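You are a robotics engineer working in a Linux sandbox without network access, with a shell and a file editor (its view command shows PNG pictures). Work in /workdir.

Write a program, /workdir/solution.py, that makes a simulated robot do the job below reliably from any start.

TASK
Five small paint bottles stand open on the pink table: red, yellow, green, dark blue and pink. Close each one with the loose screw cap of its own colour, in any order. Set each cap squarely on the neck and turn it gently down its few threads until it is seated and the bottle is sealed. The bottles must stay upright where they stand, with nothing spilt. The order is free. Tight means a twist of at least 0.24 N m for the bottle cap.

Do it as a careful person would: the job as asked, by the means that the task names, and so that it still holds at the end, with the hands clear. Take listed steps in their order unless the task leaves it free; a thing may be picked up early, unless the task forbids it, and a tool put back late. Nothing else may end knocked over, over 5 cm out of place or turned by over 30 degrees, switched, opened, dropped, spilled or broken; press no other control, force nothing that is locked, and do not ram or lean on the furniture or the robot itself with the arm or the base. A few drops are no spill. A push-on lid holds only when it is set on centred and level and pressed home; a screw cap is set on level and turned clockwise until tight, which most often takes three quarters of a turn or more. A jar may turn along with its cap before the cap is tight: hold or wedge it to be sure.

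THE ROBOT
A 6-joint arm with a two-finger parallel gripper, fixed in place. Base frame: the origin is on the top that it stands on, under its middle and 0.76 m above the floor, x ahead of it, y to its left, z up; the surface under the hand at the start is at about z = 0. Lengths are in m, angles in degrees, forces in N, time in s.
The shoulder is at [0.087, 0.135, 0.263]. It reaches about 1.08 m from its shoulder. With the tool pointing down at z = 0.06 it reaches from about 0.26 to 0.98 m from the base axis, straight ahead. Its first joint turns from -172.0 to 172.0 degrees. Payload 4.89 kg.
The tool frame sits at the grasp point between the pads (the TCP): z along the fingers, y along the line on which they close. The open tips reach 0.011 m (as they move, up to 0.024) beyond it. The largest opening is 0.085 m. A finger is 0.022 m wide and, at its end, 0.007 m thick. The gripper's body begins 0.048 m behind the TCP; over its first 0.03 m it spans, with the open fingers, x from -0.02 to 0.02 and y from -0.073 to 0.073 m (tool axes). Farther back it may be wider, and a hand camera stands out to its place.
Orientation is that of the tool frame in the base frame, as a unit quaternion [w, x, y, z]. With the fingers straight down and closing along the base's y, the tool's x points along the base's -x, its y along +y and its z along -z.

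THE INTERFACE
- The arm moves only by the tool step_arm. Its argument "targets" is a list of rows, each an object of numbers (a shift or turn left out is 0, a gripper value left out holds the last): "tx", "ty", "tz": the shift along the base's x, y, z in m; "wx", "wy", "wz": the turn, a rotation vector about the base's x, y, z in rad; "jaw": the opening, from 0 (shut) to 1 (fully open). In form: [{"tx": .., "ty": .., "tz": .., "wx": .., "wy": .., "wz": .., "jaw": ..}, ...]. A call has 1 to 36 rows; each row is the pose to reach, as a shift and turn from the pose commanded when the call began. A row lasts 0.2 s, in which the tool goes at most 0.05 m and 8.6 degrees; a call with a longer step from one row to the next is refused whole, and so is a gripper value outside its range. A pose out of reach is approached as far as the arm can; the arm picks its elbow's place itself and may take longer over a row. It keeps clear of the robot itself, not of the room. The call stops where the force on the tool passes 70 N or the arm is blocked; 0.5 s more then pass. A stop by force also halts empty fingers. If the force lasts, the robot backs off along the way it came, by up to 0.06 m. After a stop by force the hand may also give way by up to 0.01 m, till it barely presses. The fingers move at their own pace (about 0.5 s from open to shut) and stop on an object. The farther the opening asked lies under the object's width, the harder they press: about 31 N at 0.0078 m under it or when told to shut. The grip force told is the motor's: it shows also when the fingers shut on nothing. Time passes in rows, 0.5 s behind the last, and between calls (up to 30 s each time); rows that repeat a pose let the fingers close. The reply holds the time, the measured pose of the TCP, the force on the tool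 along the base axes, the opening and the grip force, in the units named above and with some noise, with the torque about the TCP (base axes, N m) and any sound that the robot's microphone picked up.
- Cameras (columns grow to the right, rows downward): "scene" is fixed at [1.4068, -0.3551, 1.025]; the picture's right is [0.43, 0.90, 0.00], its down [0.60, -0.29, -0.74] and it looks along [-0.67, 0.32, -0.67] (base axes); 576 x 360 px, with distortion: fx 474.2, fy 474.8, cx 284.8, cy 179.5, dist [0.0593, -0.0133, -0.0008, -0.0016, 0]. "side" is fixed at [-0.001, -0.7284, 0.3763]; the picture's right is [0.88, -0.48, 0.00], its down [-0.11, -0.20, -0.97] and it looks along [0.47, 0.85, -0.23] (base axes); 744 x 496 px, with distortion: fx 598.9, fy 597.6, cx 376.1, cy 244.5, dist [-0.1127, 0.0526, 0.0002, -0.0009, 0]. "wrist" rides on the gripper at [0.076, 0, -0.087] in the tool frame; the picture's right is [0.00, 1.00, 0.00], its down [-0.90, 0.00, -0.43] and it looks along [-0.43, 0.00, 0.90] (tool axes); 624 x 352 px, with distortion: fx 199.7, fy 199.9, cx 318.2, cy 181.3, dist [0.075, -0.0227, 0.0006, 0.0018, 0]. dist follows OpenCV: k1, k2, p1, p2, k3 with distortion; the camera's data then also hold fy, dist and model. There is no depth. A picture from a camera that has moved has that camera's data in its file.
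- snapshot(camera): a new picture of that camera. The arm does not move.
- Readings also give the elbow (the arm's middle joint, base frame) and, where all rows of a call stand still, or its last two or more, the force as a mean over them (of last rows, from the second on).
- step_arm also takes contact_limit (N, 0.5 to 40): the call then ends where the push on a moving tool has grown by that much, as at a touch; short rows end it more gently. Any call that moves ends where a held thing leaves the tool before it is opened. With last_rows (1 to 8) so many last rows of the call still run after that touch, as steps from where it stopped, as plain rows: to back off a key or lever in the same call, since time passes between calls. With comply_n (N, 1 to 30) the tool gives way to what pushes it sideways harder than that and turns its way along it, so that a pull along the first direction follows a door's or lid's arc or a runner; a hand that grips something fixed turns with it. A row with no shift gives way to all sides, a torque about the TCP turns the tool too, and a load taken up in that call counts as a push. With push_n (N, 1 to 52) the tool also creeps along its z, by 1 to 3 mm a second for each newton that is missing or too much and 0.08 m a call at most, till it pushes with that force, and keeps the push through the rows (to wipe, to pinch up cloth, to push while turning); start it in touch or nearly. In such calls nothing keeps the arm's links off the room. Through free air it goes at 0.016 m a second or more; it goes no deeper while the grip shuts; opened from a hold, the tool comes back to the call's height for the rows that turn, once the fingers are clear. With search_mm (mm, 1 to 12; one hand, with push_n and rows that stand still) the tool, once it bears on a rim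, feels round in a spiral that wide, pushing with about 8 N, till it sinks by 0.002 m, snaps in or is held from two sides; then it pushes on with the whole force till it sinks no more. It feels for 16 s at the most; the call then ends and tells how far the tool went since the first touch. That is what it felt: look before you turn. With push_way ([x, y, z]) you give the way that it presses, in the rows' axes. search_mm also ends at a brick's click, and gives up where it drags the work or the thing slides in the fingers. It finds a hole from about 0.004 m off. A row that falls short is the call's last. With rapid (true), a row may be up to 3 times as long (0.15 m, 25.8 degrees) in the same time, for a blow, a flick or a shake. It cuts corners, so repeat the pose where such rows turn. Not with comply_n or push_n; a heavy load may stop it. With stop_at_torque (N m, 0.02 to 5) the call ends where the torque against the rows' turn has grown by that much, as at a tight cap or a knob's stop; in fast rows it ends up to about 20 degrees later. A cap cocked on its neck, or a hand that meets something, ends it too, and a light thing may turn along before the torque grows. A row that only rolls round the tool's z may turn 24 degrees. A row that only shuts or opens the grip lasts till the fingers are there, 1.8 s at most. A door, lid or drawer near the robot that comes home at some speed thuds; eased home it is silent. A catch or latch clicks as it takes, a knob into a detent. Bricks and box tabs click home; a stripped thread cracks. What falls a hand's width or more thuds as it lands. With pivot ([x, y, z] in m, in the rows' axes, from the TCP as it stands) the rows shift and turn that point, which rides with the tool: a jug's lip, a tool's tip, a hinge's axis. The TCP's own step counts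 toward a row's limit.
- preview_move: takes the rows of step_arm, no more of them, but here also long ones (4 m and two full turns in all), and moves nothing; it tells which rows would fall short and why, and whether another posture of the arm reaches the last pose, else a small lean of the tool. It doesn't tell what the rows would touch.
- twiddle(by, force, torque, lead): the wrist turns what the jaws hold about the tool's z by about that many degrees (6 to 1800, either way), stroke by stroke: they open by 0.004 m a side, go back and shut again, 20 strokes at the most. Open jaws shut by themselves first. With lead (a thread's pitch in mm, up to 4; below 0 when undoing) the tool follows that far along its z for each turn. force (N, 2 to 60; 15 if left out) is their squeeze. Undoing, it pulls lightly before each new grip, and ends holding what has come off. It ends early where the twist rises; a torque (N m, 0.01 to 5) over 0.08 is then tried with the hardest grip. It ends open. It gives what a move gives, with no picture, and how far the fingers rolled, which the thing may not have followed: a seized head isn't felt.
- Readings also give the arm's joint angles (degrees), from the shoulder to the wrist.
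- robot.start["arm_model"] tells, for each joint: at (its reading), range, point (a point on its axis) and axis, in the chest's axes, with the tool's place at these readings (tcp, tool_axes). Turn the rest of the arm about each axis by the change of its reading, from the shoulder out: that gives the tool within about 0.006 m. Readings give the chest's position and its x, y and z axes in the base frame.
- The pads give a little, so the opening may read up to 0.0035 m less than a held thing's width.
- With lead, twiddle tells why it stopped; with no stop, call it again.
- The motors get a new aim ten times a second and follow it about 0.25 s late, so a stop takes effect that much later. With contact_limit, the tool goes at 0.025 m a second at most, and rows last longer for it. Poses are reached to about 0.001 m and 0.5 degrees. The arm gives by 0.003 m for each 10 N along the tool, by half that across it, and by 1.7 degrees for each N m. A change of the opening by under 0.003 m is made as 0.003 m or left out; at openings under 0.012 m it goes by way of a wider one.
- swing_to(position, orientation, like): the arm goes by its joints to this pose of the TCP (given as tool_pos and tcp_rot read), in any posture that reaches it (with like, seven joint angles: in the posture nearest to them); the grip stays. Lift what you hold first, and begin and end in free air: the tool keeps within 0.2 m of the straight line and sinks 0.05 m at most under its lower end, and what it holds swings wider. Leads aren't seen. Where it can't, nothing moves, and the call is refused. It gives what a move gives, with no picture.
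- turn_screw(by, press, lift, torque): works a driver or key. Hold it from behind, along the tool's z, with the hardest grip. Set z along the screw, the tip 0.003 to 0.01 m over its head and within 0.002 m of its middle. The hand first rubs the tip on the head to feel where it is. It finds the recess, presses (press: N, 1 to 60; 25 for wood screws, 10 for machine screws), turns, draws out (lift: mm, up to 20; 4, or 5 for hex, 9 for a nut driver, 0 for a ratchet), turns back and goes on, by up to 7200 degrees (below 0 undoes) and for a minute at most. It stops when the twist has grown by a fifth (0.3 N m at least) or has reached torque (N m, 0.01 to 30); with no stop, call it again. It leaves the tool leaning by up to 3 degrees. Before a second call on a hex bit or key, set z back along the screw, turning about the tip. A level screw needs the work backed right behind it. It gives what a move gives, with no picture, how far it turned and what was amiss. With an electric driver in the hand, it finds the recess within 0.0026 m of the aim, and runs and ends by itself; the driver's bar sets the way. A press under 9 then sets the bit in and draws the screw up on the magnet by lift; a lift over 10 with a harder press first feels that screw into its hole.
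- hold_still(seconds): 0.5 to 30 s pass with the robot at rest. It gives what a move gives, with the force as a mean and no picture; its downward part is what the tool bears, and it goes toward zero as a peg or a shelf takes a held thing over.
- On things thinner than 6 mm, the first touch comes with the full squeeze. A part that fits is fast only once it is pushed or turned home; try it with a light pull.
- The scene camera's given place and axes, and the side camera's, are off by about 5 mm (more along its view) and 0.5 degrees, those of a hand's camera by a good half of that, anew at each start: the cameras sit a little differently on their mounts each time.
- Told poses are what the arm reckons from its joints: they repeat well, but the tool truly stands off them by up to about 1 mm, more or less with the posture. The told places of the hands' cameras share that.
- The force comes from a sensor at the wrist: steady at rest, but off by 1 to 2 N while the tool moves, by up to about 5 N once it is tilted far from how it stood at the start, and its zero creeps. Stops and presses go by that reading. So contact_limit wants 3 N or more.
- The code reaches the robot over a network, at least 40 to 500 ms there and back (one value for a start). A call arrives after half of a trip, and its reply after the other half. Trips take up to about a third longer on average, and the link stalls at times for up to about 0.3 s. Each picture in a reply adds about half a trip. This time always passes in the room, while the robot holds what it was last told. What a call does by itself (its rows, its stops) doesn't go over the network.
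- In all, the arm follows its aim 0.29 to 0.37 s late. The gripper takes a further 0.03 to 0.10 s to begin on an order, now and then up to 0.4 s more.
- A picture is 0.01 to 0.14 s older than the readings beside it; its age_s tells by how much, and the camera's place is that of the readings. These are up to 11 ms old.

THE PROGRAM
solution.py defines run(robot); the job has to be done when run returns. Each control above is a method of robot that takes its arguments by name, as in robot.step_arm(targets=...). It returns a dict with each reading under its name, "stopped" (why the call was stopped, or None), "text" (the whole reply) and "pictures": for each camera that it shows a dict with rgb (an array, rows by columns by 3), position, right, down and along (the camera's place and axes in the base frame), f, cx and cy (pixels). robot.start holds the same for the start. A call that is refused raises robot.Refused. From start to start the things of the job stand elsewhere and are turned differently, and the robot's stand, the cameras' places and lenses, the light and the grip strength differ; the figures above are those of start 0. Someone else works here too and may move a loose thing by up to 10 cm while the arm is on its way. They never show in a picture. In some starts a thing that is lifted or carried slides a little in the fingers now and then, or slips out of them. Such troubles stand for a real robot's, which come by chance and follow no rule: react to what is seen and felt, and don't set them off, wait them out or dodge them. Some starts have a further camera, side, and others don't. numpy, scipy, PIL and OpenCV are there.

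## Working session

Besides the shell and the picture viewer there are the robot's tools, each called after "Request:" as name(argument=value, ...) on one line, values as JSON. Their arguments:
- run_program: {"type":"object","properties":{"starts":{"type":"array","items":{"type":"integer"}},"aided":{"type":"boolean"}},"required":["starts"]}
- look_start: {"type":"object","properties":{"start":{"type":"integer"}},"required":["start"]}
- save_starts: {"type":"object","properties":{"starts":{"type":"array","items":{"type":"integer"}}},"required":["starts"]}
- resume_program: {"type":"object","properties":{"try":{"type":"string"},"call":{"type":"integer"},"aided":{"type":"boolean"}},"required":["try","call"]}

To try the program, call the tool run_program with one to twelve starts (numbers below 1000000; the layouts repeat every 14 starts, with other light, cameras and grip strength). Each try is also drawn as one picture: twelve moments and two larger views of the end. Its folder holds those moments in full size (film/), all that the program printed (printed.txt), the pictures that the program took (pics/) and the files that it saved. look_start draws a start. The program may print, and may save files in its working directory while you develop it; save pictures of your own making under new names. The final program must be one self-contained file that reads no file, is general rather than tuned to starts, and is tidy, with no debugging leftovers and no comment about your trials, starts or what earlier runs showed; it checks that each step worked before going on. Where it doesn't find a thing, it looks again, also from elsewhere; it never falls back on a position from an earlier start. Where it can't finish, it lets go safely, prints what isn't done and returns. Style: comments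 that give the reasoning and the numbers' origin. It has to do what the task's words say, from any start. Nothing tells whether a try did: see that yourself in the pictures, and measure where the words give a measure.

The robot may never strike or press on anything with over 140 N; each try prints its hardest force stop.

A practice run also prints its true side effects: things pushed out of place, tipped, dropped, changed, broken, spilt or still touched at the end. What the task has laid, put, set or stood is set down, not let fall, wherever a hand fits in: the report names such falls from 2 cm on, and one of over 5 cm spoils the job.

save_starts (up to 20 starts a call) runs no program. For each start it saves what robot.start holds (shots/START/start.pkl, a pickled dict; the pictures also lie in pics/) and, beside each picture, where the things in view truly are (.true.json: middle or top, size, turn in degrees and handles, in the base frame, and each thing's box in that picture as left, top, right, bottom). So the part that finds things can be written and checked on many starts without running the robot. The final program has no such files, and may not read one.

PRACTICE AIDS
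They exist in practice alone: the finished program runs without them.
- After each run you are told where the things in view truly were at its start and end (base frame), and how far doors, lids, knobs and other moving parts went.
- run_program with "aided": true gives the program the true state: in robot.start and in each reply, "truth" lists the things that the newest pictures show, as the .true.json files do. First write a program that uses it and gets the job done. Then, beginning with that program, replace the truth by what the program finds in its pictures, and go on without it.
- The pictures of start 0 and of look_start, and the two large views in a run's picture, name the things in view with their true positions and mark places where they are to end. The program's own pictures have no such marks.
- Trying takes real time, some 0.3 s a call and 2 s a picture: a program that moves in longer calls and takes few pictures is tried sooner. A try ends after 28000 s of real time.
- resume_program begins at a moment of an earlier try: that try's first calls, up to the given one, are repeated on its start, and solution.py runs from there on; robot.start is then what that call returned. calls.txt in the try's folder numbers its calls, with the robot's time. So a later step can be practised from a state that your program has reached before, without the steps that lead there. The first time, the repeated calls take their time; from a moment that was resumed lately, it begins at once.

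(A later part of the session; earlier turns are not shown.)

View /tmp/a.png

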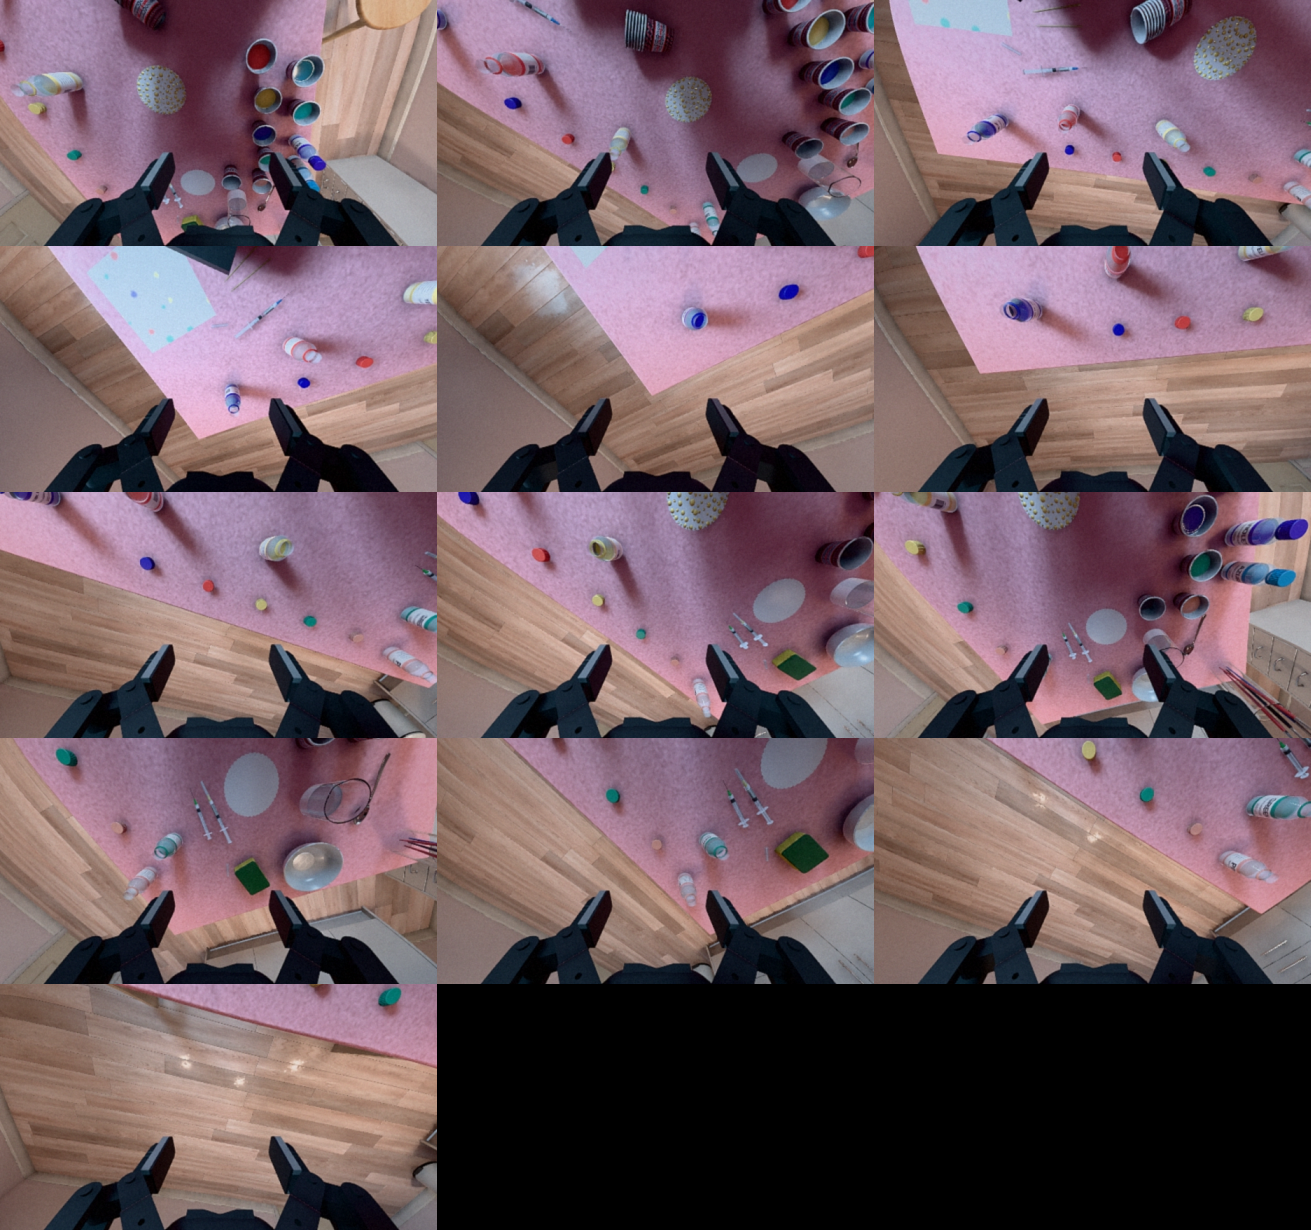

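View /tmp/b.png

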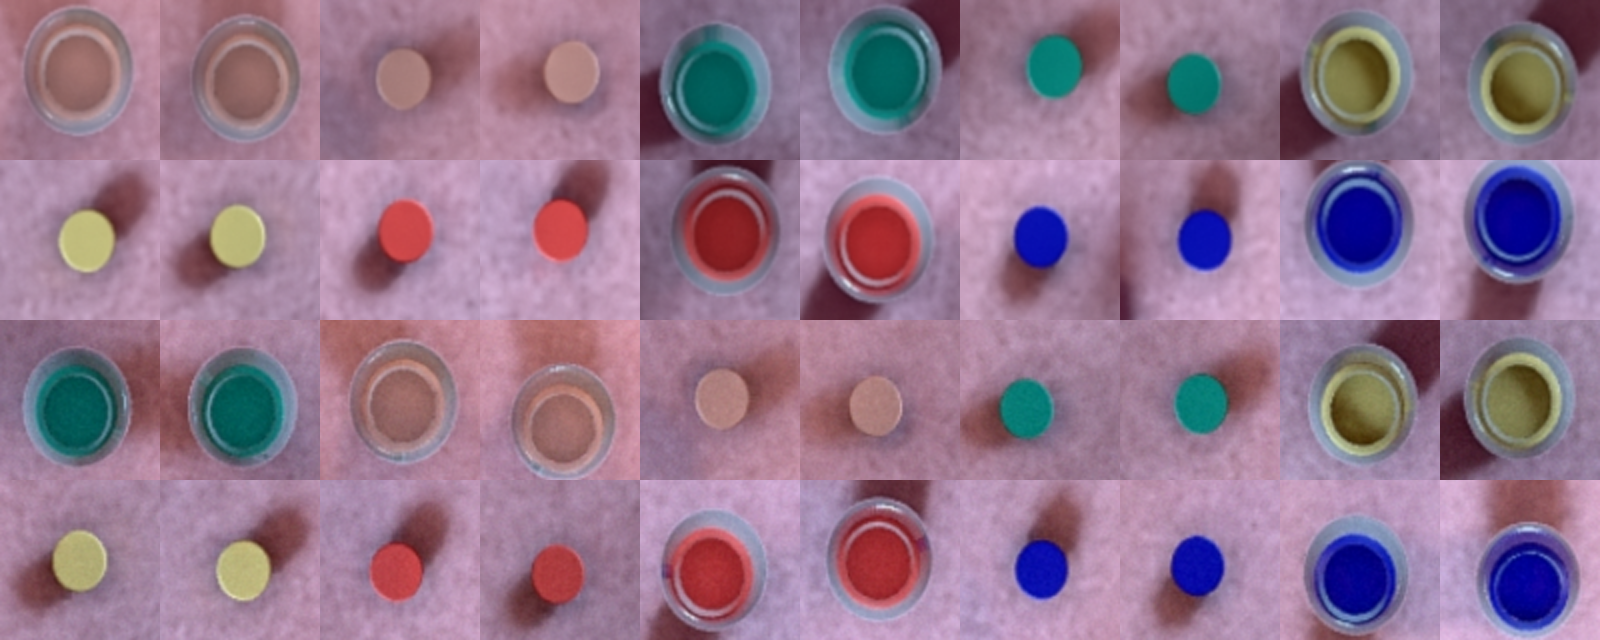

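Request:
run_program(starts=[28,30,31,32,33,34,35,36,37,38,39,40], aided=true)

```text
start 28: the program ran to its end; ended at 128 s after 77 calls; force stops 0; side effects: none; picture: runs/009_start28/film.png
truly, at the start (base frame, m): bottle of green watercolour middle [0.665, -0.165, 0.055], turned -72.0 degrees; bottle of red watercolour middle [0.516, -0.028, 0.055], turned -11.0 degrees; bottle of yellow watercolour middle [0.619, -0.016, 0.055], turned 68.0 degrees; bottle of dark blue watercolour middle [0.317, -0.125, 0.055], turned -22.0 degrees; bottle of pink watercolour middle [0.868, 0.156, 0.055], turned -159.0 degrees; scalloped card middle [0.405, 0.111, 0.001], turned 20.0 degrees; stacked paper cup middle [0.266, 0.03, 0.025], turned 169.0 degrees; stacked paper cup middle [0.265, 0.025, 0.026], turned -159.0 degrees; stacked paper cup middle [0.264, 0.02, 0.027], turned -5.0 degrees; stacked paper cup middle [0.263, 0.014, 0.027], turned -20.0 degrees; stacked paper cup middle [0.262, 0.009, 0.028], turned 154.0 degrees; stacked paper cup middle [0.261, 0.003, 0.029], turned 175.0 degrees; innermost cup of the lying stack middle [0.26, -0.002, 0.03], turned -13.0 degrees; cup of yellow water middle [0.265, 0.329, 0.029], turned 92.0 degrees; cup of red water middle [0.209, 0.258, 0.029], turned 45.0 degrees; cup of dark blue water middle [0.338, 0.383, 0.029], turned 139.0 degrees
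truly, at the end (base frame, m): bottle of green watercolour middle [0.665, -0.165, 0.055], turned -72.0 degrees; bottle of red watercolour middle [0.516, -0.028, 0.055], turned -11.0 degrees; bottle of yellow watercolour middle [0.619, -0.016, 0.055], turned 68.0 degrees; bottle of dark blue watercolour middle [0.317, -0.125, 0.055], turned -22.0 degrees; bottle of pink watercolour middle [0.868, 0.156, 0.055], turned -159.0 degrees; bottle cap middle [0.516, -0.233, 0.008], turned 45.0 degrees; bottle cap middle [0.41, -0.339, 0.008], turned 45.0 degrees; bottle cap middle [0.622, -0.127, 0.008], turned 45.0 degrees; blue-hub syringe middle [0.227, -0.199, 0.005], turned 149.0 degrees; blue-hub syringe plunger middle [0.195, -0.253, 0.007], slid to 0.0306 (shut 0.0, open 0.053); cocktail stick middle [0.156, -0.157, 0.001], turned 145.0 degrees; needle guard middle [0.129, -0.272, 0.003], turned 115.0 degrees; innermost cup of the lying stack middle [0.26, -0.002, 0.03], turned -13.0 degrees; stacked paper cup middle [0.261, 0.003, 0.029], turned 175.0 degrees; stacked paper cup middle [0.262, 0.009, 0.028], turned 154.0 degrees; stacked paper cup middle [0.263, 0.014, 0.027], turned -20.0 degrees
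truly, parts that move: blue-hub syringe plunger slides from 0 (shut) to 53 (open) mm: 30.6 at the start, 30.6 to 30.6 on the way, 30.6 at the end; green-hub syringe plunger slides from 0 (shut) to 53 (open) mm: -0 at the start, -0 to -0 on the way, -0 at the end; yellow-hub syringe plunger slides from 0 (shut) to 53 (open) mm: 25.5 at the start, 25.5 to 25.5 on the way, 25.5 at the end
{'bottle of green watercolour': [0.665, -0.165, 0.055], 'bottle of red watercolour': [0.516, -0.028, 0.055], 'bottle of yellow watercolour': [0.619, -0.016, 0.055], 'bottle of dark blue watercolour': [0.317, -0.125, 0.055], 'bottle of pink watercolour': [0.868, 0.156, 0.055], ('cap', 0.62, -0.13): [0.622, -0.127, 0.008], ('cap', 0.52, -0.23): [0.516, -0.233, 0.008], ('cap', 0.41, -0.34): [0.41, -0.339, 0.008], ('cap', 0.73, -0.02): [0.728, -0.021, 0.008], ('cap', 0.83, 0.09): [0.834, 0.085, 0.008]}

start 30: the program ran to its end; ended at 131 s after 77 calls; force stops 0; side effects: none; picture: runs/009_start30/film.png
truly, at the start (base frame, m): bottle of green watercolour middle [0.644, 0.193, 0.055], turned 102.0 degrees; bottle of red watercolour middle [0.472, -0.197, 0.055], turned -179.0 degrees; bottle of yellow watercolour middle [0.598, -0.304, 0.055], turned 113.0 degrees; bottle of dark blue watercolour middle [0.548, -0.155, 0.055], turned 158.0 degrees; bottle of pink watercolour middle [0.747, 0.007, 0.055], turned -161.0 degrees; scalloped card middle [0.44, 0.075, 0.001], turned 20.0 degrees; needle guard middle [0.712, 0.221, 0.005], turned -42.0 degrees; spare paper cup middle [0.552, 0.375, 0.029], turned 65.0 degrees; stacked paper cup middle [0.302, -0.005, 0.025], turned 169.0 degrees; stacked paper cup middle [0.301, -0.01, 0.026], turned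 -159.0 degrees; cup of dark blue water middle [0.373, 0.348, 0.029], turned 139.0 degrees; stacked paper cup middle [0.3, -0.016, 0.027], turned -5.0 degrees; stacked paper cup middle [0.299, -0.021, 0.027], turned -20.0 degrees; stacked paper cup middle [0.298, -0.027, 0.028], turned 154.0 degrees; stacked paper cup middle [0.297, -0.032, 0.029], turned 175.0 degrees; blank scalloped card middle [0.667, 0.317, 0.001], turned -155.0 degrees
truly, at the end (base frame, m): bottle of green watercolour middle [0.644, 0.193, 0.055], turned 102.0 degrees; bottle of red watercolour middle [0.472, -0.197, 0.055], turned -179.0 degrees; bottle of yellow watercolour middle [0.598, -0.304, 0.055], turned 113.0 degrees; bottle of dark blue watercolour middle [0.548, -0.155, 0.055], turned 158.0 degrees; bottle of pink watercolour middle [0.747, 0.007, 0.055], turned -161.0 degrees; bottle cap middle [0.445, -0.375, 0.008], turned 45.0 degrees; blue-hub syringe plunger middle [0.23, -0.288, 0.007], slid to 0.0306 (shut 0.0, open 0.053); blue-hub syringe middle [0.262, -0.235, 0.005], turned 149.0 degrees; bottle cap middle [0.552, -0.269, 0.008], turned 45.0 degrees; needle guard middle [0.164, -0.307, 0.003], turned 115.0 degrees; cocktail stick middle [0.191, -0.192, 0.001], turned 145.0 degrees; cocktail stick middle [0.167, -0.177, 0.001], turned 152.0 degrees; bottle cap middle [0.658, -0.163, 0.008], turned 45.0 degrees; innermost cup of the lying stack middle [0.296, -0.037, 0.03], turned -13.0 degrees; stacked paper cup middle [0.297, -0.032, 0.029], turned 175.0 degrees; paper towel middle [0.007, -0.297, 0.0], its own corners [[0.017, -0.438, 0.0], [0.148, -0.287, 0.0], [-0.003, -0.156, 0.0], [-0.134, -0.307, 0.0]], 100% lying open
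truly, parts that move: blue-hub syringe plunger slides from 0 (shut) to 53 (open) mm: 30.6 at the start, 30.6 to 30.6 on the way, 30.6 at the end; green-hub syringe plunger slides from 0 (shut) to 53 (open) mm: -0 at the start, -0 to -0 on the way, -0 at the end; yellow-hub syringe plunger slides from 0 (shut) to 53 (open) mm: 25.5 at the start, 25.5 to 25.5 on the way, 25.5 at the end
{'bottle of green watercolour': [0.644, 0.193, 0.055], 'bottle of red watercolour': [0.472, -0.197, 0.055], 'bottle of yellow watercolour': [0.598, -0.304, 0.055], 'bottle of dark blue watercolour': [0.548, -0.155, 0.055], 'bottle of pink watercolour': [0.747, 0.007, 0.055], ('cap', 0.66, -0.16): [0.658, -0.163, 0.008], ('cap', 0.55, -0.27): [0.552, -0.269, 0.008], ('cap', 0.45, -0.38): [0.445, -0.375, 0.008], ('cap', 0.76, -0.06): [0.764, -0.057, 0.008], ('cap', 0.87, 0.05): [0.87, 0.049, 0.008]}

start 31: the program ran to its end; ended at 161 s after 77 calls; force stops 0; side effects: none; picture: runs/009_start31/film.png
truly, at the start (base frame, m): bottle of green watercolour middle [0.606, -0.234, 0.055], turned 158.0 degrees; bottle of red watercolour middle [0.467, -0.127, 0.055], turned -57.0 degrees; bottle of yellow watercolour middle [0.534, -0.074, 0.055], turned 142.0 degrees; bottle of dark blue watercolour middle [0.211, -0.472, 0.055], turned 116.0 degrees; bottle of pink watercolour middle [0.666, 0.105, 0.055], turned 17.0 degrees; bottle cap middle [0.587, -0.163, 0.008], turned 45.0 degrees; bottle cap middle [0.481, -0.269, 0.008], turned 45.0 degrees; bottle cap middle [0.693, -0.057, 0.008], turned 45.0 degrees; bottle cap middle [0.375, -0.375, 0.008], turned 45.0 degrees; scalloped card middle [0.37, 0.075, 0.001], turned 20.0 degrees; innermost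 cup of the lying stack middle [0.225, -0.037, 0.03], turned -13.0 degrees; stacked paper cup middle [0.226, -0.032, 0.029], turned 175.0 degrees; stacked paper cup middle [0.227, -0.027, 0.028], turned 154.0 degrees; stacked paper cup middle [0.228, -0.021, 0.027], turned -20.0 degrees; stacked paper cup middle [0.229, -0.016, 0.027], turned -5.0 degrees; stacked paper cup middle [0.23, -0.01, 0.026], turned -159.0 degrees
truly, at the end (base frame, m): bottle of green watercolour middle [0.606, -0.234, 0.055], turned 158.0 degrees; bottle of red watercolour middle [0.467, -0.127, 0.055], turned -57.0 degrees; bottle of yellow watercolour middle [0.534, -0.074, 0.055], turned 142.0 degrees; bottle of dark blue watercolour middle [0.211, -0.472, 0.055], turned 116.0 degrees; bottle of pink watercolour middle [0.666, 0.105, 0.055], turned 17.0 degrees; needle guard middle [0.094, -0.307, 0.003], turned 115.0 degrees; blue-hub syringe plunger middle [0.159, -0.288, 0.007], slid to 0.0306 (shut 0.0, open 0.053); blue-hub syringe middle [0.191, -0.235, 0.005], turned 149.0 degrees; bottle cap middle [0.375, -0.375, 0.008], turned 45.0 degrees; paper towel middle [-0.064, -0.297, 0.0], its own corners [[-0.054, -0.438, 0.0], [0.077, -0.287, 0.0], [-0.074, -0.156, 0.0], [-0.205, -0.307, 0.0]], 100% lying open; cocktail stick middle [0.121, -0.192, 0.001], turned 145.0 degrees; cocktail stick middle [0.096, -0.177, 0.001], turned 152.0 degrees; bottle cap middle [0.481, -0.269, 0.008], turned 45.0 degrees
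truly, parts that move: blue-hub syringe plunger slides from 0 (shut) to 53 (open) mm: 30.6 at the start, 30.6 to 30.6 on the way, 30.6 at the end; green-hub syringe plunger slides from 0 (shut) to 53 (open) mm: -0 at the start, -0 to -0 on the way, -0 at the end; yellow-hub syringe plunger slides from 0 (shut) to 53 (open) mm: 25.5 at the start, 25.5 to 25.5 on the way, 25.5 at the end
{'bottle of green watercolour': [0.606, -0.234, 0.055], 'bottle of red watercolour': [0.467, -0.127, 0.055], 'bottle of yellow watercolour': [0.534, -0.074, 0.055], 'bottle of dark blue watercolour': [0.211, -0.472, 0.055], 'bottle of pink watercolour': [0.666, 0.105, 0.055], ('cap', 0.59, -0.16): [0.587, -0.163, 0.008], ('cap', 0.48, -0.27): [0.481, -0.269, 0.008], ('cap', 0.69, -0.06): [0.693, -0.057, 0.008], ('cap', 0.38, -0.38): [0.375, -0.375, 0.008], ('cap', 0.8, 0.05): [0.799, 0.049, 0.008]}

start 32: the program ran to its end; ended at 128 s after 77 calls; force stops 0; side effects: none; picture: runs/009_start32/film.png
truly, at the start (base frame, m): bottle of green watercolour middle [0.551, -0.22, 0.055], turned 84.0 degrees; bottle of red watercolour middle [0.352, -0.14, 0.055], turned 85.0 degrees; bottle of yellow watercolour middle [0.529, -0.084, 0.055], turned -13.0 degrees; bottle of dark blue watercolour middle [0.132, -0.458, 0.055], turned -30.0 degrees; bottle of pink watercolour middle [0.641, 0.083, 0.055], turned -104.0 degrees; scalloped card middle [0.405, 0.04, 0.001], turned 20.0 degrees; cup of dark blue water middle [0.338, 0.312, 0.029], turned 139.0 degrees; spare paper cup middle [0.516, 0.339, 0.029], turned 65.0 degrees; stacked paper cup middle [0.266, -0.04, 0.025], turned 169.0 degrees; cup of yellow water middle [0.265, 0.258, 0.029],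 turned 92.0 degrees; stacked paper cup middle [0.265, -0.046, 0.026], turned -159.0 degrees; stacked paper cup middle [0.264, -0.051, 0.027], turned -5.0 degrees; stacked paper cup middle [0.263, -0.057, 0.027], turned -20.0 degrees; stacked paper cup middle [0.262, -0.062, 0.028], turned 154.0 degrees; needle guard middle [0.677, 0.186, 0.005], turned -42.0 degrees; stacked paper cup middle [0.261, -0.067, 0.029], turned 175.0 degrees
truly, at the end (base frame, m): bottle of green watercolour middle [0.551, -0.22, 0.055], turned 84.0 degrees; bottle of red watercolour middle [0.352, -0.14, 0.055], turned 85.0 degrees; bottle of yellow watercolour middle [0.529, -0.084, 0.055], turned -13.0 degrees; bottle of dark blue watercolour middle [0.132, -0.458, 0.055], turned -30.0 degrees; bottle of pink watercolour middle [0.641, 0.083, 0.055], turned -104.0 degrees; needle guard middle [0.129, -0.342, 0.003], turned 115.0 degrees; paper towel middle [-0.028, -0.332, 0.0], its own corners [[-0.019, -0.473, 0.0], [0.113, -0.323, 0.0], [-0.038, -0.191, 0.0], [-0.169, -0.342, 0.0]], 100% lying open; blue-hub syringe plunger middle [0.195, -0.324, 0.007], slid to 0.0306 (shut 0.0, open 0.053); blue-hub syringe middle [0.227, -0.27, 0.005], turned 149.0 degrees; cocktail stick middle [0.156, -0.228, 0.001], turned 145.0 degrees; cocktail stick middle [0.132, -0.213, 0.001], turned 152.0 degrees; turntable plate middle [-0.187, -0.201, 0.039], turned to -0.0 degrees (shut 0.0, open 360.0); turntable middle [-0.187, -0.201, 0.015], turned 45.0 degrees; bottle cap middle [0.41, -0.41, 0.008], turned 45.0 degrees; innermost cup of the lying stack middle [0.26, -0.073, 0.03], turned -13.0 degrees
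truly, parts that move: blue-hub syringe plunger slides from 0 (shut) to 53 (open) mm: 30.6 at the start, 30.6 to 30.6 on the way, 30.6 at the end; green-hub syringe plunger slides from 0 (shut) to 53 (open) mm: -0 at the start, -0 to -0 on the way, -0 at the end; yellow-hub syringe plunger slides from 0 (shut) to 53 (open) mm: 25.5 at the start, 25.5 to 25.5 on the way, 25.5 at the end; turntable plate turns from 0 (shut) to 360 (open) degrees: -0 at the start, -0 to -0 on the way, -0 at the end
{'bottle of green watercolour': [0.551, -0.22, 0.055], 'bottle of red watercolour': [0.352, -0.14, 0.055], 'bottle of yellow watercolour': [0.529, -0.084, 0.055], 'bottle of dark blue watercolour': [0.132, -0.458, 0.055], 'bottle of pink watercolour': [0.641, 0.083, 0.055], 'bottle of violet watercolour': [0.311, 0.431, 0.055], ('cap', 0.62, -0.2): [0.622, -0.198, 0.008], ('cap', 0.52, -0.3): [0.516, -0.304, 0.008], ('cap', 0.41, -0.41): [0.41, -0.41, 0.008], ('cap', 0.73, -0.09): [0.728, -0.092, 0.008], ('cap', 0.83, 0.01): [0.834, 0.014, 0.008]}

start 33: the program ran to its end; ended at 148 s after 77 calls; force stops 0; side effects: none; picture: runs/009_start33/film.png
truly, at the start (base frame, m): bottle of green watercolour middle [0.486, -0.038, 0.055], turned 168.0 degrees; bottle of red watercolour middle [0.269, -0.28, 0.055], turned -164.0 degrees; bottle of yellow watercolour middle [0.598, -0.051, 0.055], turned -21.0 degrees; bottle of dark blue watercolour middle [0.335, -0.092, 0.055], turned 149.0 degrees; bottle of pink watercolour middle [0.881, 0.116, 0.055], turned 159.0 degrees; scalloped card middle [0.37, 0.075, 0.001], turned 20.0 degrees; needle guard middle [0.641, 0.221, 0.005], turned -42.0 degrees; bottle cap middle [0.693, -0.057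, 0.008], turned 45.0 degrees; green-hub syringe middle [0.69, 0.221, 0.005], turned -49.0 degrees; yellow-hub syringe middle [0.668, 0.25, 0.005], turned -42.0 degrees; green-hub syringe plunger middle [0.714, 0.242, 0.006], slid to -0.0 (shut 0.0, open 0.053); blank scalloped card middle [0.596, 0.316, 0.001], turned -155.0 degrees; bottle cap middle [0.587, -0.163, 0.008], turned 45.0 degrees; bottle cap middle [0.799, 0.049, 0.008], turned 45.0 degrees; yellow-hub syringe plunger middle [0.706, 0.293, 0.007], slid to 0.0255 (shut 0.0, open 0.053); spare paper cup middle [0.481, 0.375, 0.029], turned 65.0 degrees
truly, at the end (base frame, m): bottle of green watercolour middle [0.486, -0.038, 0.055], turned 168.0 degrees; bottle of red watercolour middle [0.269, -0.28, 0.055], turned -164.0 degrees; bottle of yellow watercolour middle [0.598, -0.051, 0.055], turned -21.0 degrees; bottle of dark blue watercolour middle [0.335, -0.092, 0.055], turned 149.0 degrees; bottle of pink watercolour middle [0.881, 0.116, 0.055], turned 159.0 degrees; blue-hub syringe plunger middle [0.159, -0.288, 0.007], slid to 0.0306 (shut 0.0, open 0.053); blue-hub syringe middle [0.191, -0.235, 0.005], turned 149.0 degrees; needle guard middle [0.094, -0.307, 0.003], turned 115.0 degrees; cocktail stick middle [0.121, -0.192, 0.001], turned 145.0 degrees; cocktail stick middle [0.096, -0.177, 0.001], turned 152.0 degrees; bottle cap middle [0.375, -0.375, 0.008], turned 45.0 degrees; innermost cup of the lying stack middle [0.225, -0.037, 0.03], turned -13.0 degrees; stacked paper cup middle [0.226, -0.032, 0.029], turned 175.0 degrees; stacked paper cup middle [0.227, -0.027, 0.028], turned 154.0 degrees; paper towel middle [-0.064, -0.297, 0.0], its own corners [[-0.054, -0.438, 0.0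], [0.077, -0.287, 0.0], [-0.074, -0.156, 0.0], [-0.205, -0.307, 0.0]], 100% lying open; stacked paper cup middle [0.228, -0.021, 0.027], turned -20.0 degrees
truly, parts that move: green-hub syringe plunger slides from 0 (shut) to 53 (open) mm: -0 at the start, -0 to -0 on the way, -0 at the end; yellow-hub syringe plunger slides from 0 (shut) to 53 (open) mm: 25.5 at the start, 25.5 to 25.5 on the way, 25.5 at the end; blue-hub syringe plunger slides from 0 (shut) to 53 (open) mm: 30.6 at the start, 30.6 to 30.6 on the way, 30.6 at the end
{'bottle of green watercolour': [0.486, -0.038, 0.055], 'bottle of red watercolour': [0.269, -0.28, 0.055], 'bottle of yellow watercolour': [0.598, -0.051, 0.055], 'bottle of dark blue watercolour': [0.335, -0.092, 0.055], 'bottle of pink watercolour': [0.881, 0.116, 0.055], ('cap', 0.59, -0.16): [0.587, -0.163, 0.008], ('cap', 0.48, -0.27): [0.481, -0.269, 0.008], ('cap', 0.69, -0.06): [0.693, -0.057, 0.008], ('cap', 0.38, -0.38): [0.375, -0.375, 0.008], ('cap', 0.8, 0.05): [0.799, 0.049, 0.008]}

start 34: the program ran to its end; ended at 137 s after 77 calls; force stops 0; side effects: none; picture: runs/009_start34/film.png
truly, at the start (base frame, m): bottle of green watercolour middle [0.74, 0.004, 0.055], turned 128.0 degrees; bottle of red watercolour middle [0.462, -0.189, 0.055], turned -142.0 degrees; bottle of yellow watercolour middle [0.384, -0.144, 0.055], turned -118.0 degrees; bottle of dark blue watercolour middle [0.148, -0.354, 0.055], turned -73.0 degrees; bottle of pink watercolour middle [0.583, 0.057, 0.055], turned 110.0 degrees; bottle cap middle [0.693, -0.057, 0.008], turned 45.0 degrees; bottle cap middle [0.587, -0.163, 0.008], turned 45.0 degrees; scalloped card middle [0.37, 0.075, 0.001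], turned 20.0 degrees; bottle cap middle [0.799, 0.049, 0.008], turned 45.0 degrees; bottle cap middle [0.481, -0.269, 0.008], turned 45.0 degrees; green-hub syringe middle [0.69, 0.221, 0.005], turned -49.0 degrees; green-hub syringe plunger middle [0.714, 0.242, 0.006], slid to -0.0 (shut 0.0, open 0.053); yellow-hub syringe middle [0.668, 0.25, 0.005], turned -42.0 degrees; stacked paper cup middle [0.231, -0.005, 0.025], turned 169.0 degrees; stacked paper cup middle [0.23, -0.01, 0.026], turned -159.0 degrees; stacked paper cup middle [0.229, -0.016, 0.027], turned -5.0 degrees
truly, at the end (base frame, m): bottle of green watercolour middle [0.74, 0.004, 0.055], turned 128.0 degrees; bottle of red watercolour middle [0.462, -0.189, 0.055], turned -142.0 degrees; bottle of yellow watercolour middle [0.384, -0.144, 0.055], turned -118.0 degrees; bottle of dark blue watercolour middle [0.148, -0.354, 0.055], turned -73.0 degrees; bottle of pink watercolour middle [0.583, 0.057, 0.055], turned 110.0 degrees; needle guard middle [0.094, -0.307, 0.003], turned 115.0 degrees; blue-hub syringe plunger middle [0.159, -0.288, 0.007], slid to 0.0306 (shut 0.0, open 0.053); blue-hub syringe middle [0.191, -0.235, 0.005], turned 149.0 degrees; cocktail stick middle [0.121, -0.192, 0.001], turned 145.0 degrees; paper towel middle [-0.064, -0.297, 0.0], its own corners [[-0.054, -0.438, 0.0], [0.077, -0.287, 0.0], [-0.074, -0.156, 0.0], [-0.205, -0.307, 0.0]], 100% lying open; cocktail stick middle [0.096, -0.177, 0.001], turned 152.0 degrees; bottle cap middle [0.375, -0.375, 0.008], turned 45.0 degrees; innermost cup of the lying stack middle [0.225, -0.037, 0.03], turned -13.0 degrees; stacked paper cup middle [0.226, -0.032, 0.029], turned 175.0 degrees; stacked paper cup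 middle [0.227, -0.027, 0.028], turned 154.0 degrees; stacked paper cup middle [0.228, -0.021, 0.027], turned -20.0 degrees
truly, parts that move: green-hub syringe plunger slides from 0 (shut) to 53 (open) mm: -0 at the start, -0 to -0 on the way, -0 at the end; blue-hub syringe plunger slides from 0 (shut) to 53 (open) mm: 30.6 at the start, 30.6 to 30.6 on the way, 30.6 at the end; yellow-hub syringe plunger slides from 0 (shut) to 53 (open) mm: 25.5 at the start, 25.5 to 25.5 on the way, 25.5 at the end
{'bottle of green watercolour': [0.74, 0.004, 0.055], 'bottle of red watercolour': [0.462, -0.189, 0.055], 'bottle of yellow watercolour': [0.384, -0.144, 0.055], 'bottle of dark blue watercolour': [0.148, -0.354, 0.055], 'bottle of pink watercolour': [0.583, 0.057, 0.055], ('cap', 0.59, -0.16): [0.587, -0.163, 0.008], ('cap', 0.48, -0.27): [0.481, -0.269, 0.008], ('cap', 0.69, -0.06): [0.693, -0.057, 0.008], ('cap', 0.38, -0.38): [0.375, -0.375, 0.008], ('cap', 0.8, 0.05): [0.799, 0.049, 0.008]}

start 35: the program ran to its end; ended at 129 s after 79 calls; force stops 0; side effects: none; picture: runs/009_start35/film.png
truly, at the start (base frame, m): bottle of green watercolour middle [0.602, 0.161, 0.055], turned 39.0 degrees; bottle of red watercolour middle [0.484, 0.009, 0.055], turned 91.0 degrees; bottle of yellow watercolour middle [0.654, 0.053, 0.055], turned -7.0 degrees; bottle of dark blue watercolour middle [0.197, -0.425, 0.055], turned -71.0 degrees; bottle of pink watercolour middle [0.646, -0.1, 0.055], turned -178.0 degrees; bottle cap middle [0.375, -0.375, 0.008], turned 45.0 degrees; bottle cap middle [0.481, -0.269, 0.008], turned 45.0 degrees; blue-hub syringe plunger middle [0.159, -0.288, 0.007], slid to 0.0306 (shut 0.0,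 open 0.053); blue-hub syringe middle [0.191, -0.235, 0.005], turned 149.0 degrees; needle guard middle [0.094, -0.307, 0.003], turned 115.0 degrees
truly, at the end (base frame, m): bottle of green watercolour middle [0.602, 0.161, 0.055], turned 39.0 degrees; bottle of red watercolour middle [0.484, 0.009, 0.055], turned 91.0 degrees; bottle of yellow watercolour middle [0.654, 0.053, 0.055], turned -7.0 degrees; bottle of dark blue watercolour middle [0.197, -0.425, 0.055], turned -71.0 degrees; bottle of pink watercolour middle [0.646, -0.1, 0.055], turned -178.0 degrees; bottle cap middle [0.375, -0.375, 0.008], turned 45.0 degrees; blue-hub syringe plunger middle [0.159, -0.288, 0.007], slid to 0.0306 (shut 0.0, open 0.053); blue-hub syringe middle [0.191, -0.235, 0.005], turned 149.0 degrees; needle guard middle [0.094, -0.307, 0.003], turned 115.0 degrees; bottle cap middle [0.481, -0.269, 0.008], turned 45.0 degrees; cocktail stick middle [0.121, -0.192, 0.001], turned 145.0 degrees; cocktail stick middle [0.096, -0.177, 0.001], turned 152.0 degrees; paper towel middle [-0.064, -0.297, 0.0], its own corners [[-0.054, -0.438, 0.0], [0.077, -0.287, 0.0], [-0.074, -0.156, 0.0], [-0.205, -0.307, 0.0]], 100% lying open; innermost cup of the lying stack middle [0.225, -0.037, 0.03], turned -13.0 degrees; stacked paper cup middle [0.226, -0.032, 0.029], turned 175.0 degrees; stacked paper cup middle [0.227, -0.027, 0.028], turned 154.0 degrees
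truly, parts that move: blue-hub syringe plunger slides from 0 (shut) to 53 (open) mm: 30.6 at the start, 30.6 to 30.6 on the way, 30.6 at the end; green-hub syringe plunger slides from 0 (shut) to 53 (open) mm: -0 at the start, -0 to -0 on the way, -0 at the end; yellow-hub syringe plunger slides from 0 (shut) to 53 (open) mm: 25.5 at the start, 25.5 to 25.5 on the way, 25.5 at the end; turntable plate turns from 0 (shut) to 360 (open) degrees: -0 at the start, -0 to -0 on the way, -0 at the end
{'bottle of green watercolour': [0.602, 0.161, 0.055], 'bottle of red watercolour': [0.484, 0.009, 0.055], 'bottle of yellow watercolour': [0.654, 0.053, 0.055], 'bottle of dark blue watercolour': [0.197, -0.425, 0.055], 'bottle of pink watercolour': [0.646, -0.1, 0.055], ('cap', 0.59, -0.16): [0.587, -0.163, 0.008], ('cap', 0.48, -0.27): [0.481, -0.269, 0.008], ('cap', 0.69, -0.06): [0.693, -0.057, 0.008], ('cap', 0.38, -0.38): [0.375, -0.375, 0.008], ('cap', 0.8, 0.05): [0.799, 0.049, 0.008]}

start 36: the program ran to its end; ended at 147 s after 79 calls; force stops 0; side effects: none; picture: runs/009_start36/film.png
truly, at the start (base frame, m): bottle of green watercolour middle [0.545, -0.219, 0.055], turned 104.0 degrees; bottle of red watercolour middle [0.482, -0.055, 0.055], turned -103.0 degrees; bottle of yellow watercolour middle [0.39, -0.113, 0.055], turned -177.0 degrees; bottle of dark blue watercolour middle [0.269, -0.431, 0.055], turned -147.0 degrees; bottle of pink watercolour middle [0.864, 0.291, 0.055], turned 58.0 degrees; bottle cap middle [0.375, -0.375, 0.008], turned 45.0 degrees; blue-hub syringe middle [0.191, -0.235, 0.005], turned 149.0 degrees; blue-hub syringe plunger middle [0.159, -0.288, 0.007], slid to 0.0306 (shut 0.0,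 open 0.053); bottle cap middle [0.481, -0.269, 0.008], turned 45.0 degrees; needle guard middle [0.094, -0.307, 0.003], turned 115.0 degrees; cocktail stick middle [0.121, -0.192, 0.001], turned 145.0 degrees; cocktail stick middle [0.096, -0.177, 0.001], turned 152.0 degrees; innermost cup of the lying stack middle [0.225, -0.037, 0.03], turned -13.0 degrees; stacked paper cup middle [0.226, -0.032, 0.029], turned 175.0 degrees; stacked paper cup middle [0.227, -0.027, 0.028], turned 154.0 degrees; stacked paper cup middle [0.228, -0.021, 0.027], turned -20.0 degrees
truly, at the end (base frame, m): bottle of green watercolour middle [0.545, -0.219, 0.055], turned 104.0 degrees; bottle of red watercolour middle [0.482, -0.055, 0.055], turned -103.0 degrees; bottle of yellow watercolour middle [0.39, -0.113, 0.055], turned -177.0 degrees; bottle of dark blue watercolour middle [0.269, -0.431, 0.055], turned -147.0 degrees; bottle of pink watercolour middle [0.864, 0.291, 0.055], turned 58.0 degrees; bottle cap middle [0.375, -0.375, 0.008], turned 45.0 degrees; bottle cap middle [0.481, -0.269, 0.008], turned 45.0 degrees; blue-hub syringe plunger middle [0.159, -0.288, 0.007], slid to 0.0306 (shut 0.0, open 0.053); blue-hub syringe middle [0.191, -0.235, 0.005], turned 149.0 degrees; needle guard middle [0.094, -0.307, 0.003], turned 115.0 degrees; cocktail stick middle [0.121, -0.192, 0.001], turned 145.0 degrees; cocktail stick middle [0.096, -0.177, 0.001], turned 152.0 degrees; bottle cap middle [0.587, -0.163, 0.008], turned 45.0 degrees; innermost cup of the lying stack middle [0.225, -0.037, 0.03], turned -13.0 degrees; stacked paper cup middle [0.226, -0.032, 0.029], turned 175.0 degrees; stacked paper cup middle [0.227, -0.027, 0.028], turned 154.0 degrees
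truly, parts that move: blue-hub syringe plunger slides from 0 (shut) to 53 (open) mm: 30.6 at the start, 30.6 to 30.6 on the way, 30.6 at the end; green-hub syringe plunger slides from 0 (shut) to 53 (open) mm: -0 at the start, -0 to -0 on the way, -0 at the end; yellow-hub syringe plunger slides from 0 (shut) to 53 (open) mm: 25.5 at the start, 25.5 to 25.5 on the way, 25.5 at the end
{'bottle of green watercolour': [0.545, -0.219, 0.055], 'bottle of red watercolour': [0.482, -0.055, 0.055], 'bottle of yellow watercolour': [0.39, -0.113, 0.055], 'bottle of dark blue watercolour': [0.269, -0.431, 0.055], 'bottle of pink watercolour': [0.864, 0.291, 0.055], ('cap', 0.59, -0.16): [0.587, -0.163, 0.008], ('cap', 0.48, -0.27): [0.481, -0.269, 0.008], ('cap', 0.69, -0.06): [0.693, -0.057, 0.008], ('cap', 0.38, -0.38): [0.375, -0.375, 0.008], ('cap', 0.8, 0.05): [0.799, 0.049, 0.008]}

start 37: the program ran to its end; ended at 156 s after 77 calls; force stops 0; side effects: none; picture: runs/009_start37/film.png
truly, at the start (base frame, m): bottle of green watercolour middle [0.754, -0.02, 0.055], turned -143.0 degrees; bottle of red watercolour middle [0.266, -0.361, 0.055], turned -121.0 degrees; bottle of yellow watercolour middle [0.463, -0.151, 0.055], turned -180.0 degrees; bottle of dark blue watercolour middle [0.211, -0.493, 0.055], turned 51.0 degrees; bottle of pink watercolour middle [0.609, 0.063, 0.055], turned 109.0 degrees; bottle cap middle [0.375, -0.375, 0.008], turned 45.0 degrees; bottle cap middle [0.481, -0.269, 0.008], turned 45.0 degrees; blue-hub syringe middle [0.191, -0.235, 0.005], turned 149.0 degrees; blue-hub syringe plunger middle [0.159, -0.288, 0.007], slid to 0.0306 (shut 0.0, open 0.053); bottle cap middle [0.587, -0.163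, 0.008], turned 45.0 degrees; cocktail stick middle [0.121, -0.192, 0.001], turned 145.0 degrees; innermost cup of the lying stack middle [0.225, -0.037, 0.03], turned -13.0 degrees; stacked paper cup middle [0.226, -0.032, 0.029], turned 175.0 degrees; stacked paper cup middle [0.227, -0.027, 0.028], turned 154.0 degrees; stacked paper cup middle [0.228, -0.021, 0.027], turned -20.0 degrees; needle guard middle [0.094, -0.307, 0.003], turned 115.0 degrees
truly, at the end (base frame, m): bottle of green watercolour middle [0.754, -0.02, 0.055], turned -143.0 degrees; bottle of red watercolour middle [0.266, -0.361, 0.055], turned -121.0 degrees; bottle of yellow watercolour middle [0.463, -0.151, 0.055], turned -180.0 degrees; bottle of dark blue watercolour middle [0.211, -0.493, 0.055], turned 51.0 degrees; bottle of pink watercolour middle [0.609, 0.063, 0.055], turned 109.0 degrees; needle guard middle [0.094, -0.307, 0.003], turned 115.0 degrees; blue-hub syringe plunger middle [0.159, -0.288, 0.007], slid to 0.0306 (shut 0.0, open 0.053); blue-hub syringe middle [0.191, -0.235, 0.005], turned 149.0 degrees; bottle cap middle [0.375, -0.375, 0.008], turned 45.0 degrees; paper towel middle [-0.064, -0.297, 0.0], its own corners [[-0.054, -0.438, 0.0], [0.077, -0.287, 0.0], [-0.074, -0.156, 0.0], [-0.205, -0.307, 0.0]], 100% lying open; cocktail stick middle [0.121, -0.192, 0.001], turned 145.0 degrees; cocktail stick middle [0.096, -0.177, 0.001], turned 152.0 degrees; bottle cap middle [0.481, -0.269, 0.008], turned 45.0 degrees
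truly, parts that move: blue-hub syringe plunger slides from 0 (shut) to 53 (open) mm: 30.6 at the start, 30.6 to 30.6 on the way, 30.6 at the end; green-hub syringe plunger slides from 0 (shut) to 53 (open) mm: -0 at the start, -0 to -0 on the way, -0 at the end; yellow-hub syringe plunger slides from 0 (shut) to 53 (open) mm: 25.5 at the start, 25.5 to 25.5 on the way, 25.5 at the end
{'bottle of green watercolour': [0.754, -0.02, 0.055], 'bottle of red watercolour': [0.266, -0.361, 0.055], 'bottle of yellow watercolour': [0.463, -0.151, 0.055], 'bottle of dark blue watercolour': [0.211, -0.493, 0.055], 'bottle of pink watercolour': [0.609, 0.063, 0.055], ('cap', 0.59, -0.16): [0.587, -0.163, 0.008], ('cap', 0.48, -0.27): [0.481, -0.269, 0.008], ('cap', 0.69, -0.06): [0.693, -0.057, 0.008], ('cap', 0.38, -0.38): [0.375, -0.375, 0.008], ('cap', 0.8, 0.05): [0.799, 0.049, 0.008]}

start 38: the program ran to its end; ended at 133 s after 79 calls; force stops 0; side effects: none; picture: runs/009_start38/film.png
truly, at the start (base frame, m): bottle of green watercolour middle [0.544, -0.124, 0.055], turned -168.0 degrees; bottle of red watercolour middle [0.462, -0.18, 0.055], turned -4.0 degrees; bottle of yellow watercolour middle [0.348, -0.247, 0.055], turned 169.0 degrees; bottle of dark blue watercolour middle [0.305, -0.416, 0.055], turned -103.0 degrees; bottle of pink watercolour middle [0.906, 0.134, 0.055], turned -39.0 degrees; spare paper cup middle [0.481, 0.375, 0.029], turned 65.0 degrees; blank scalloped card middle [0.596, 0.317, 0.001], turned -155.0 degrees; yellow-hub syringe middle [0.668, 0.25, 0.005], turned -42.0 degrees; green-hub syringe middle [0.69, 0.221, 0.005], turned -49.0 degrees; green-hub syringe plunger middle [0.714, 0.242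, 0.006], slid to -0.0 (shut 0.0, open 0.053); yellow-hub syringe plunger middle [0.706, 0.293, 0.007], slid to 0.0255 (shut 0.0, open 0.053); scalloped card middle [0.37, 0.075, 0.001], turned 20.0 degrees; lab beaker middle [0.569, 0.463, 0.048], turned 75.0 degrees; cup of dark blue water middle [0.303, 0.348, 0.029], turned 139.0 degrees; cup of green water middle [0.361, 0.417, 0.029], turned -174.0 degrees; cup of pink water middle [0.438, 0.46, 0.029], turned -127.0 degrees
truly, at the end (base frame, m): bottle of green watercolour middle [0.544, -0.124, 0.055], turned -168.0 degrees; bottle of red watercolour middle [0.462, -0.18, 0.055], turned -4.0 degrees; bottle of yellow watercolour middle [0.348, -0.247, 0.055], turned 169.0 degrees; bottle of dark blue watercolour middle [0.305, -0.416, 0.055], turned -103.0 degrees; bottle of pink watercolour middle [0.906, 0.134, 0.055], turned -39.0 degrees; bottle cap middle [0.375, -0.375, 0.008], turned 45.0 degrees; bottle cap middle [0.481, -0.269, 0.008], turned 45.0 degrees; blue-hub syringe middle [0.191, -0.235, 0.005], turned 149.0 degrees; blue-hub syringe plunger middle [0.159, -0.288, 0.007], slid to 0.0306 (shut 0.0, open 0.053); needle guard middle [0.094, -0.307, 0.003], turned 115.0 degrees; bottle cap middle [0.587, -0.163, 0.008], turned 45.0 degrees; cocktail stick middle [0.121, -0.192, 0.001], turned 145.0 degrees; cocktail stick middle [0.096, -0.177, 0.001], turned 152.0 degrees; innermost cup of the lying stack middle [0.225, -0.037, 0.03], turned -13.0 degrees; stacked paper cup middle [0.226, -0.032, 0.029], turned 175.0 degrees; stacked paper cup middle [0.227, -0.027, 0.028], turned 154.0 degrees
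truly, parts that move: green-hub syringe plunger slides from 0 (shut) to 53 (open) mm: -0 at the start, -0 to -0 on the way, -0 at the end; yellow-hub syringe plunger slides from 0 (shut) to 53 (open) mm: 25.5 at the start, 25.5 to 25.5 on the way, 25.5 at the end; blue-hub syringe plunger slides from 0 (shut) to 53 (open) mm: 30.6 at the start, 30.6 to 30.6 on the way, 30.6 at the end
{'bottle of green watercolour': [0.544, -0.124, 0.055], 'bottle of red watercolour': [0.462, -0.18, 0.055], 'bottle of yellow watercolour': [0.348, -0.247, 0.055], 'bottle of dark blue watercolour': [0.305, -0.416, 0.055], 'bottle of pink watercolour': [0.906, 0.134, 0.055], ('cap', 0.59, -0.16): [0.587, -0.163, 0.008], ('cap', 0.48, -0.27): [0.481, -0.269, 0.008], ('cap', 0.69, -0.06): [0.693, -0.057, 0.008], ('cap', 0.38, -0.38): [0.375, -0.375, 0.008], ('cap', 0.8, 0.05): [0.799, 0.049, 0.008]}

start 39: the program ran to its end; ended at 137 s after 77 calls; force stops 0; side effects: none; picture: runs/009_start39/film.png
truly, at the start (base frame, m): bottle of green watercolour middle [0.78, 0.165, 0.055], turned -141.0 degrees; bottle of red watercolour middle [0.605, -0.234, 0.055], turned -89.0 degrees; bottle of yellow watercolour middle [0.786, -0.059, 0.055], turned 77.0 degrees; bottle of dark blue watercolour middle [0.31, -0.479, 0.055], turned 155.0 degrees; bottle of pink watercolour middle [0.601, 0.138, 0.055], turned 6.0 degrees; scalloped card middle [0.405, 0.111, 0.001], turned 20.0 degrees; stacked paper cup middle [0.264, 0.02, 0.027], turned -5.0 degrees; stacked paper cup middle [0.265, 0.025, 0.026], turned -159.0 degrees; stacked paper cup middle [0.263, 0.014, 0.027], turned -20.0 degrees; stacked paper cup middle [0.266, 0.03, 0.025], turned 169.0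 degrees; stacked paper cup middle [0.262, 0.009, 0.028], turned 154.0 degrees; stacked paper cup middle [0.261, 0.003, 0.029], turned 175.0 degrees; innermost cup of the lying stack middle [0.26, -0.002, 0.03], turned -13.0 degrees; bottle cap middle [0.622, -0.127, 0.008], turned 45.0 degrees; bottle cap middle [0.516, -0.233, 0.008], turned 45.0 degrees; bottle cap middle [0.728, -0.021, 0.008], turned 45.0 degrees
truly, at the end (base frame, m): bottle of green watercolour middle [0.78, 0.165, 0.055], turned -141.0 degrees; bottle of red watercolour middle [0.605, -0.234, 0.055], turned -89.0 degrees; bottle of yellow watercolour middle [0.786, -0.059, 0.055], turned 77.0 degrees; bottle of dark blue watercolour middle [0.31, -0.479, 0.055], turned 155.0 degrees; bottle of pink watercolour middle [0.601, 0.138, 0.055], turned 6.0 degrees; bottle cap middle [0.41, -0.339, 0.008], turned 45.0 degrees; blue-hub syringe plunger middle [0.195, -0.253, 0.007], slid to 0.0306 (shut 0.0, open 0.053); needle guard middle [0.129, -0.272, 0.003], turned 115.0 degrees; blue-hub syringe middle [0.227, -0.2, 0.005], turned 149.0 degrees; cocktail stick middle [0.156, -0.157, 0.001], turned 145.0 degrees; paper towel middle [-0.028, -0.262, 0.0], its own corners [[-0.019, -0.403, 0.0], [0.113, -0.252, 0.0], [-0.038, -0.121, 0.0], [-0.169, -0.271, 0.0]], 100% lying open; cocktail stick middle [0.132, -0.142, 0.001], turned 152.0 degrees; bottle cap middle [0.516, -0.233, 0.008], turned 45.0 degrees
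truly, parts that move: blue-hub syringe plunger slides from 0 (shut) to 53 (open) mm: 30.6 at the start, 30.6 to 30.6 on the way, 30.6 at the end; green-hub syringe plunger slides from 0 (shut) to 53 (open) mm: -0 at the start, -0 to -0 on the way, -0 at the end; yellow-hub syringe plunger slides from 0 (shut) to 53 (open) mm: 25.5 at the start, 25.5 to 25.5 on the way, 25.5 at the end
{'bottle of green watercolour': [0.78, 0.165, 0.055], 'bottle of red watercolour': [0.605, -0.234, 0.055], 'bottle of yellow watercolour': [0.786, -0.059, 0.055], 'bottle of dark blue watercolour': [0.31, -0.479, 0.055], 'bottle of pink watercolour': [0.601, 0.138, 0.055], ('cap', 0.62, -0.13): [0.622, -0.127, 0.008], ('cap', 0.52, -0.23): [0.516, -0.233, 0.008], ('cap', 0.41, -0.34): [0.41, -0.339, 0.008], ('cap', 0.73, -0.02): [0.728, -0.021, 0.008], ('cap', 0.83, 0.09): [0.834, 0.085, 0.008]}

start 40: the program ran to its end; ended at 142 s after 79 calls; force stops 0; side effects: none; picture: runs/009_start40/film.png
truly, at the start (base frame, m): bottle of green watercolour middle [0.524, 0.214, 0.055], turned -30.0 degrees; bottle of red watercolour middle [0.514, -0.121, 0.055], turned 125.0 degrees; bottle of yellow watercolour middle [0.443, -0.25, 0.055], turned -65.0 degrees; bottle of dark blue watercolour middle [0.287, -0.371, 0.055], turned -21.0 degrees; bottle of pink watercolour middle [0.915, 0.294, 0.055], turned -10.0 degrees; scalloped card middle [0.405, 0.111, 0.001], turned 20.0 degrees; needle guard middle [0.677, 0.257, 0.005], turned -42.0 degrees; spare paper cup middle [0.516, 0.41, 0.029], turned 65.0 degrees; blank scalloped card middle [0.632, 0.352, 0.001], turned -155.0 degrees; cup of dark blue water middle [0.338, 0.383, 0.029], turned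 139.0 degrees; yellow-hub syringe middle [0.703, 0.286, 0.005], turned -42.0 degrees; stacked paper cup middle [0.266, 0.03, 0.025], turned 169.0 degrees; stacked paper cup middle [0.265, 0.025, 0.026], turned -159.0 degrees; cup of yellow water middle [0.265, 0.329, 0.029], turned 92.0 degrees; green-hub syringe middle [0.725, 0.257, 0.005], turned -49.0 degrees; stacked paper cup middle [0.264, 0.02, 0.027], turned -5.0 degrees
truly, at the end (base frame, m): bottle of green watercolour middle [0.524, 0.214, 0.055], turned -30.0 degrees; bottle of red watercolour middle [0.514, -0.121, 0.055], turned 125.0 degrees; bottle of yellow watercolour middle [0.443, -0.25, 0.055], turned -65.0 degrees; bottle of dark blue watercolour middle [0.287, -0.371, 0.055], turned -21.0 degrees; bottle of pink watercolour middle [0.915, 0.294, 0.055], turned -10.0 degrees; bottle cap middle [0.41, -0.339, 0.008], turned 45.0 degrees; blue-hub syringe plunger middle [0.195, -0.253, 0.007], slid to 0.0306 (shut 0.0, open 0.053); blue-hub syringe middle [0.227, -0.199, 0.005], turned 149.0 degrees; bottle cap middle [0.516, -0.233, 0.008], turned 45.0 degrees; needle guard middle [0.129, -0.272, 0.003], turned 115.0 degrees; cocktail stick middle [0.156, -0.157, 0.001], turned 145.0 degrees; cocktail stick middle [0.132, -0.142, 0.001], turned 152.0 degrees; bottle cap middle [0.622, -0.127, 0.008], turned 45.0 degrees; innermost cup of the lying stack middle [0.26, -0.002, 0.03], turned -13.0 degrees; stacked paper cup middle [0.261, 0.003, 0.029], turned 175.0 degrees; stacked paper cup middle [0.262, 0.009, 0.028], turned 154.0 degrees
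truly, parts that move: blue-hub syringe plunger slides from 0 (shut) to 53 (open) mm: 30.6 at the start, 30.6 to 30.6 on the way, 30.6 at the end; green-hub syringe plunger slides from 0 (shut) to 53 (open) mm: -0 at the start, -0 to -0 on the way, -0 at the end; yellow-hub syringe plunger slides from 0 (shut) to 53 (open) mm: 25.5 at the start, 25.5 to 25.5 on the way, 25.5 at the end
{'bottle of green watercolour': [0.524, 0.214, 0.055], 'bottle of red watercolour': [0.514, -0.121, 0.055], 'bottle of yellow watercolour': [0.443, -0.25, 0.055], 'bottle of dark blue watercolour': [0.287, -0.371, 0.055], 'bottle of pink watercolour': [0.915, 0.294, 0.055], ('cap', 0.62, -0.13): [0.622, -0.127, 0.008], ('cap', 0.52, -0.23): [0.516, -0.233, 0.008], ('cap', 0.41, -0.34): [0.41, -0.339, 0.008], ('cap', 0.73, -0.02): [0.728, -0.021, 0.008], ('cap', 0.83, 0.09): [0.834, 0.085, 0.008]}
```

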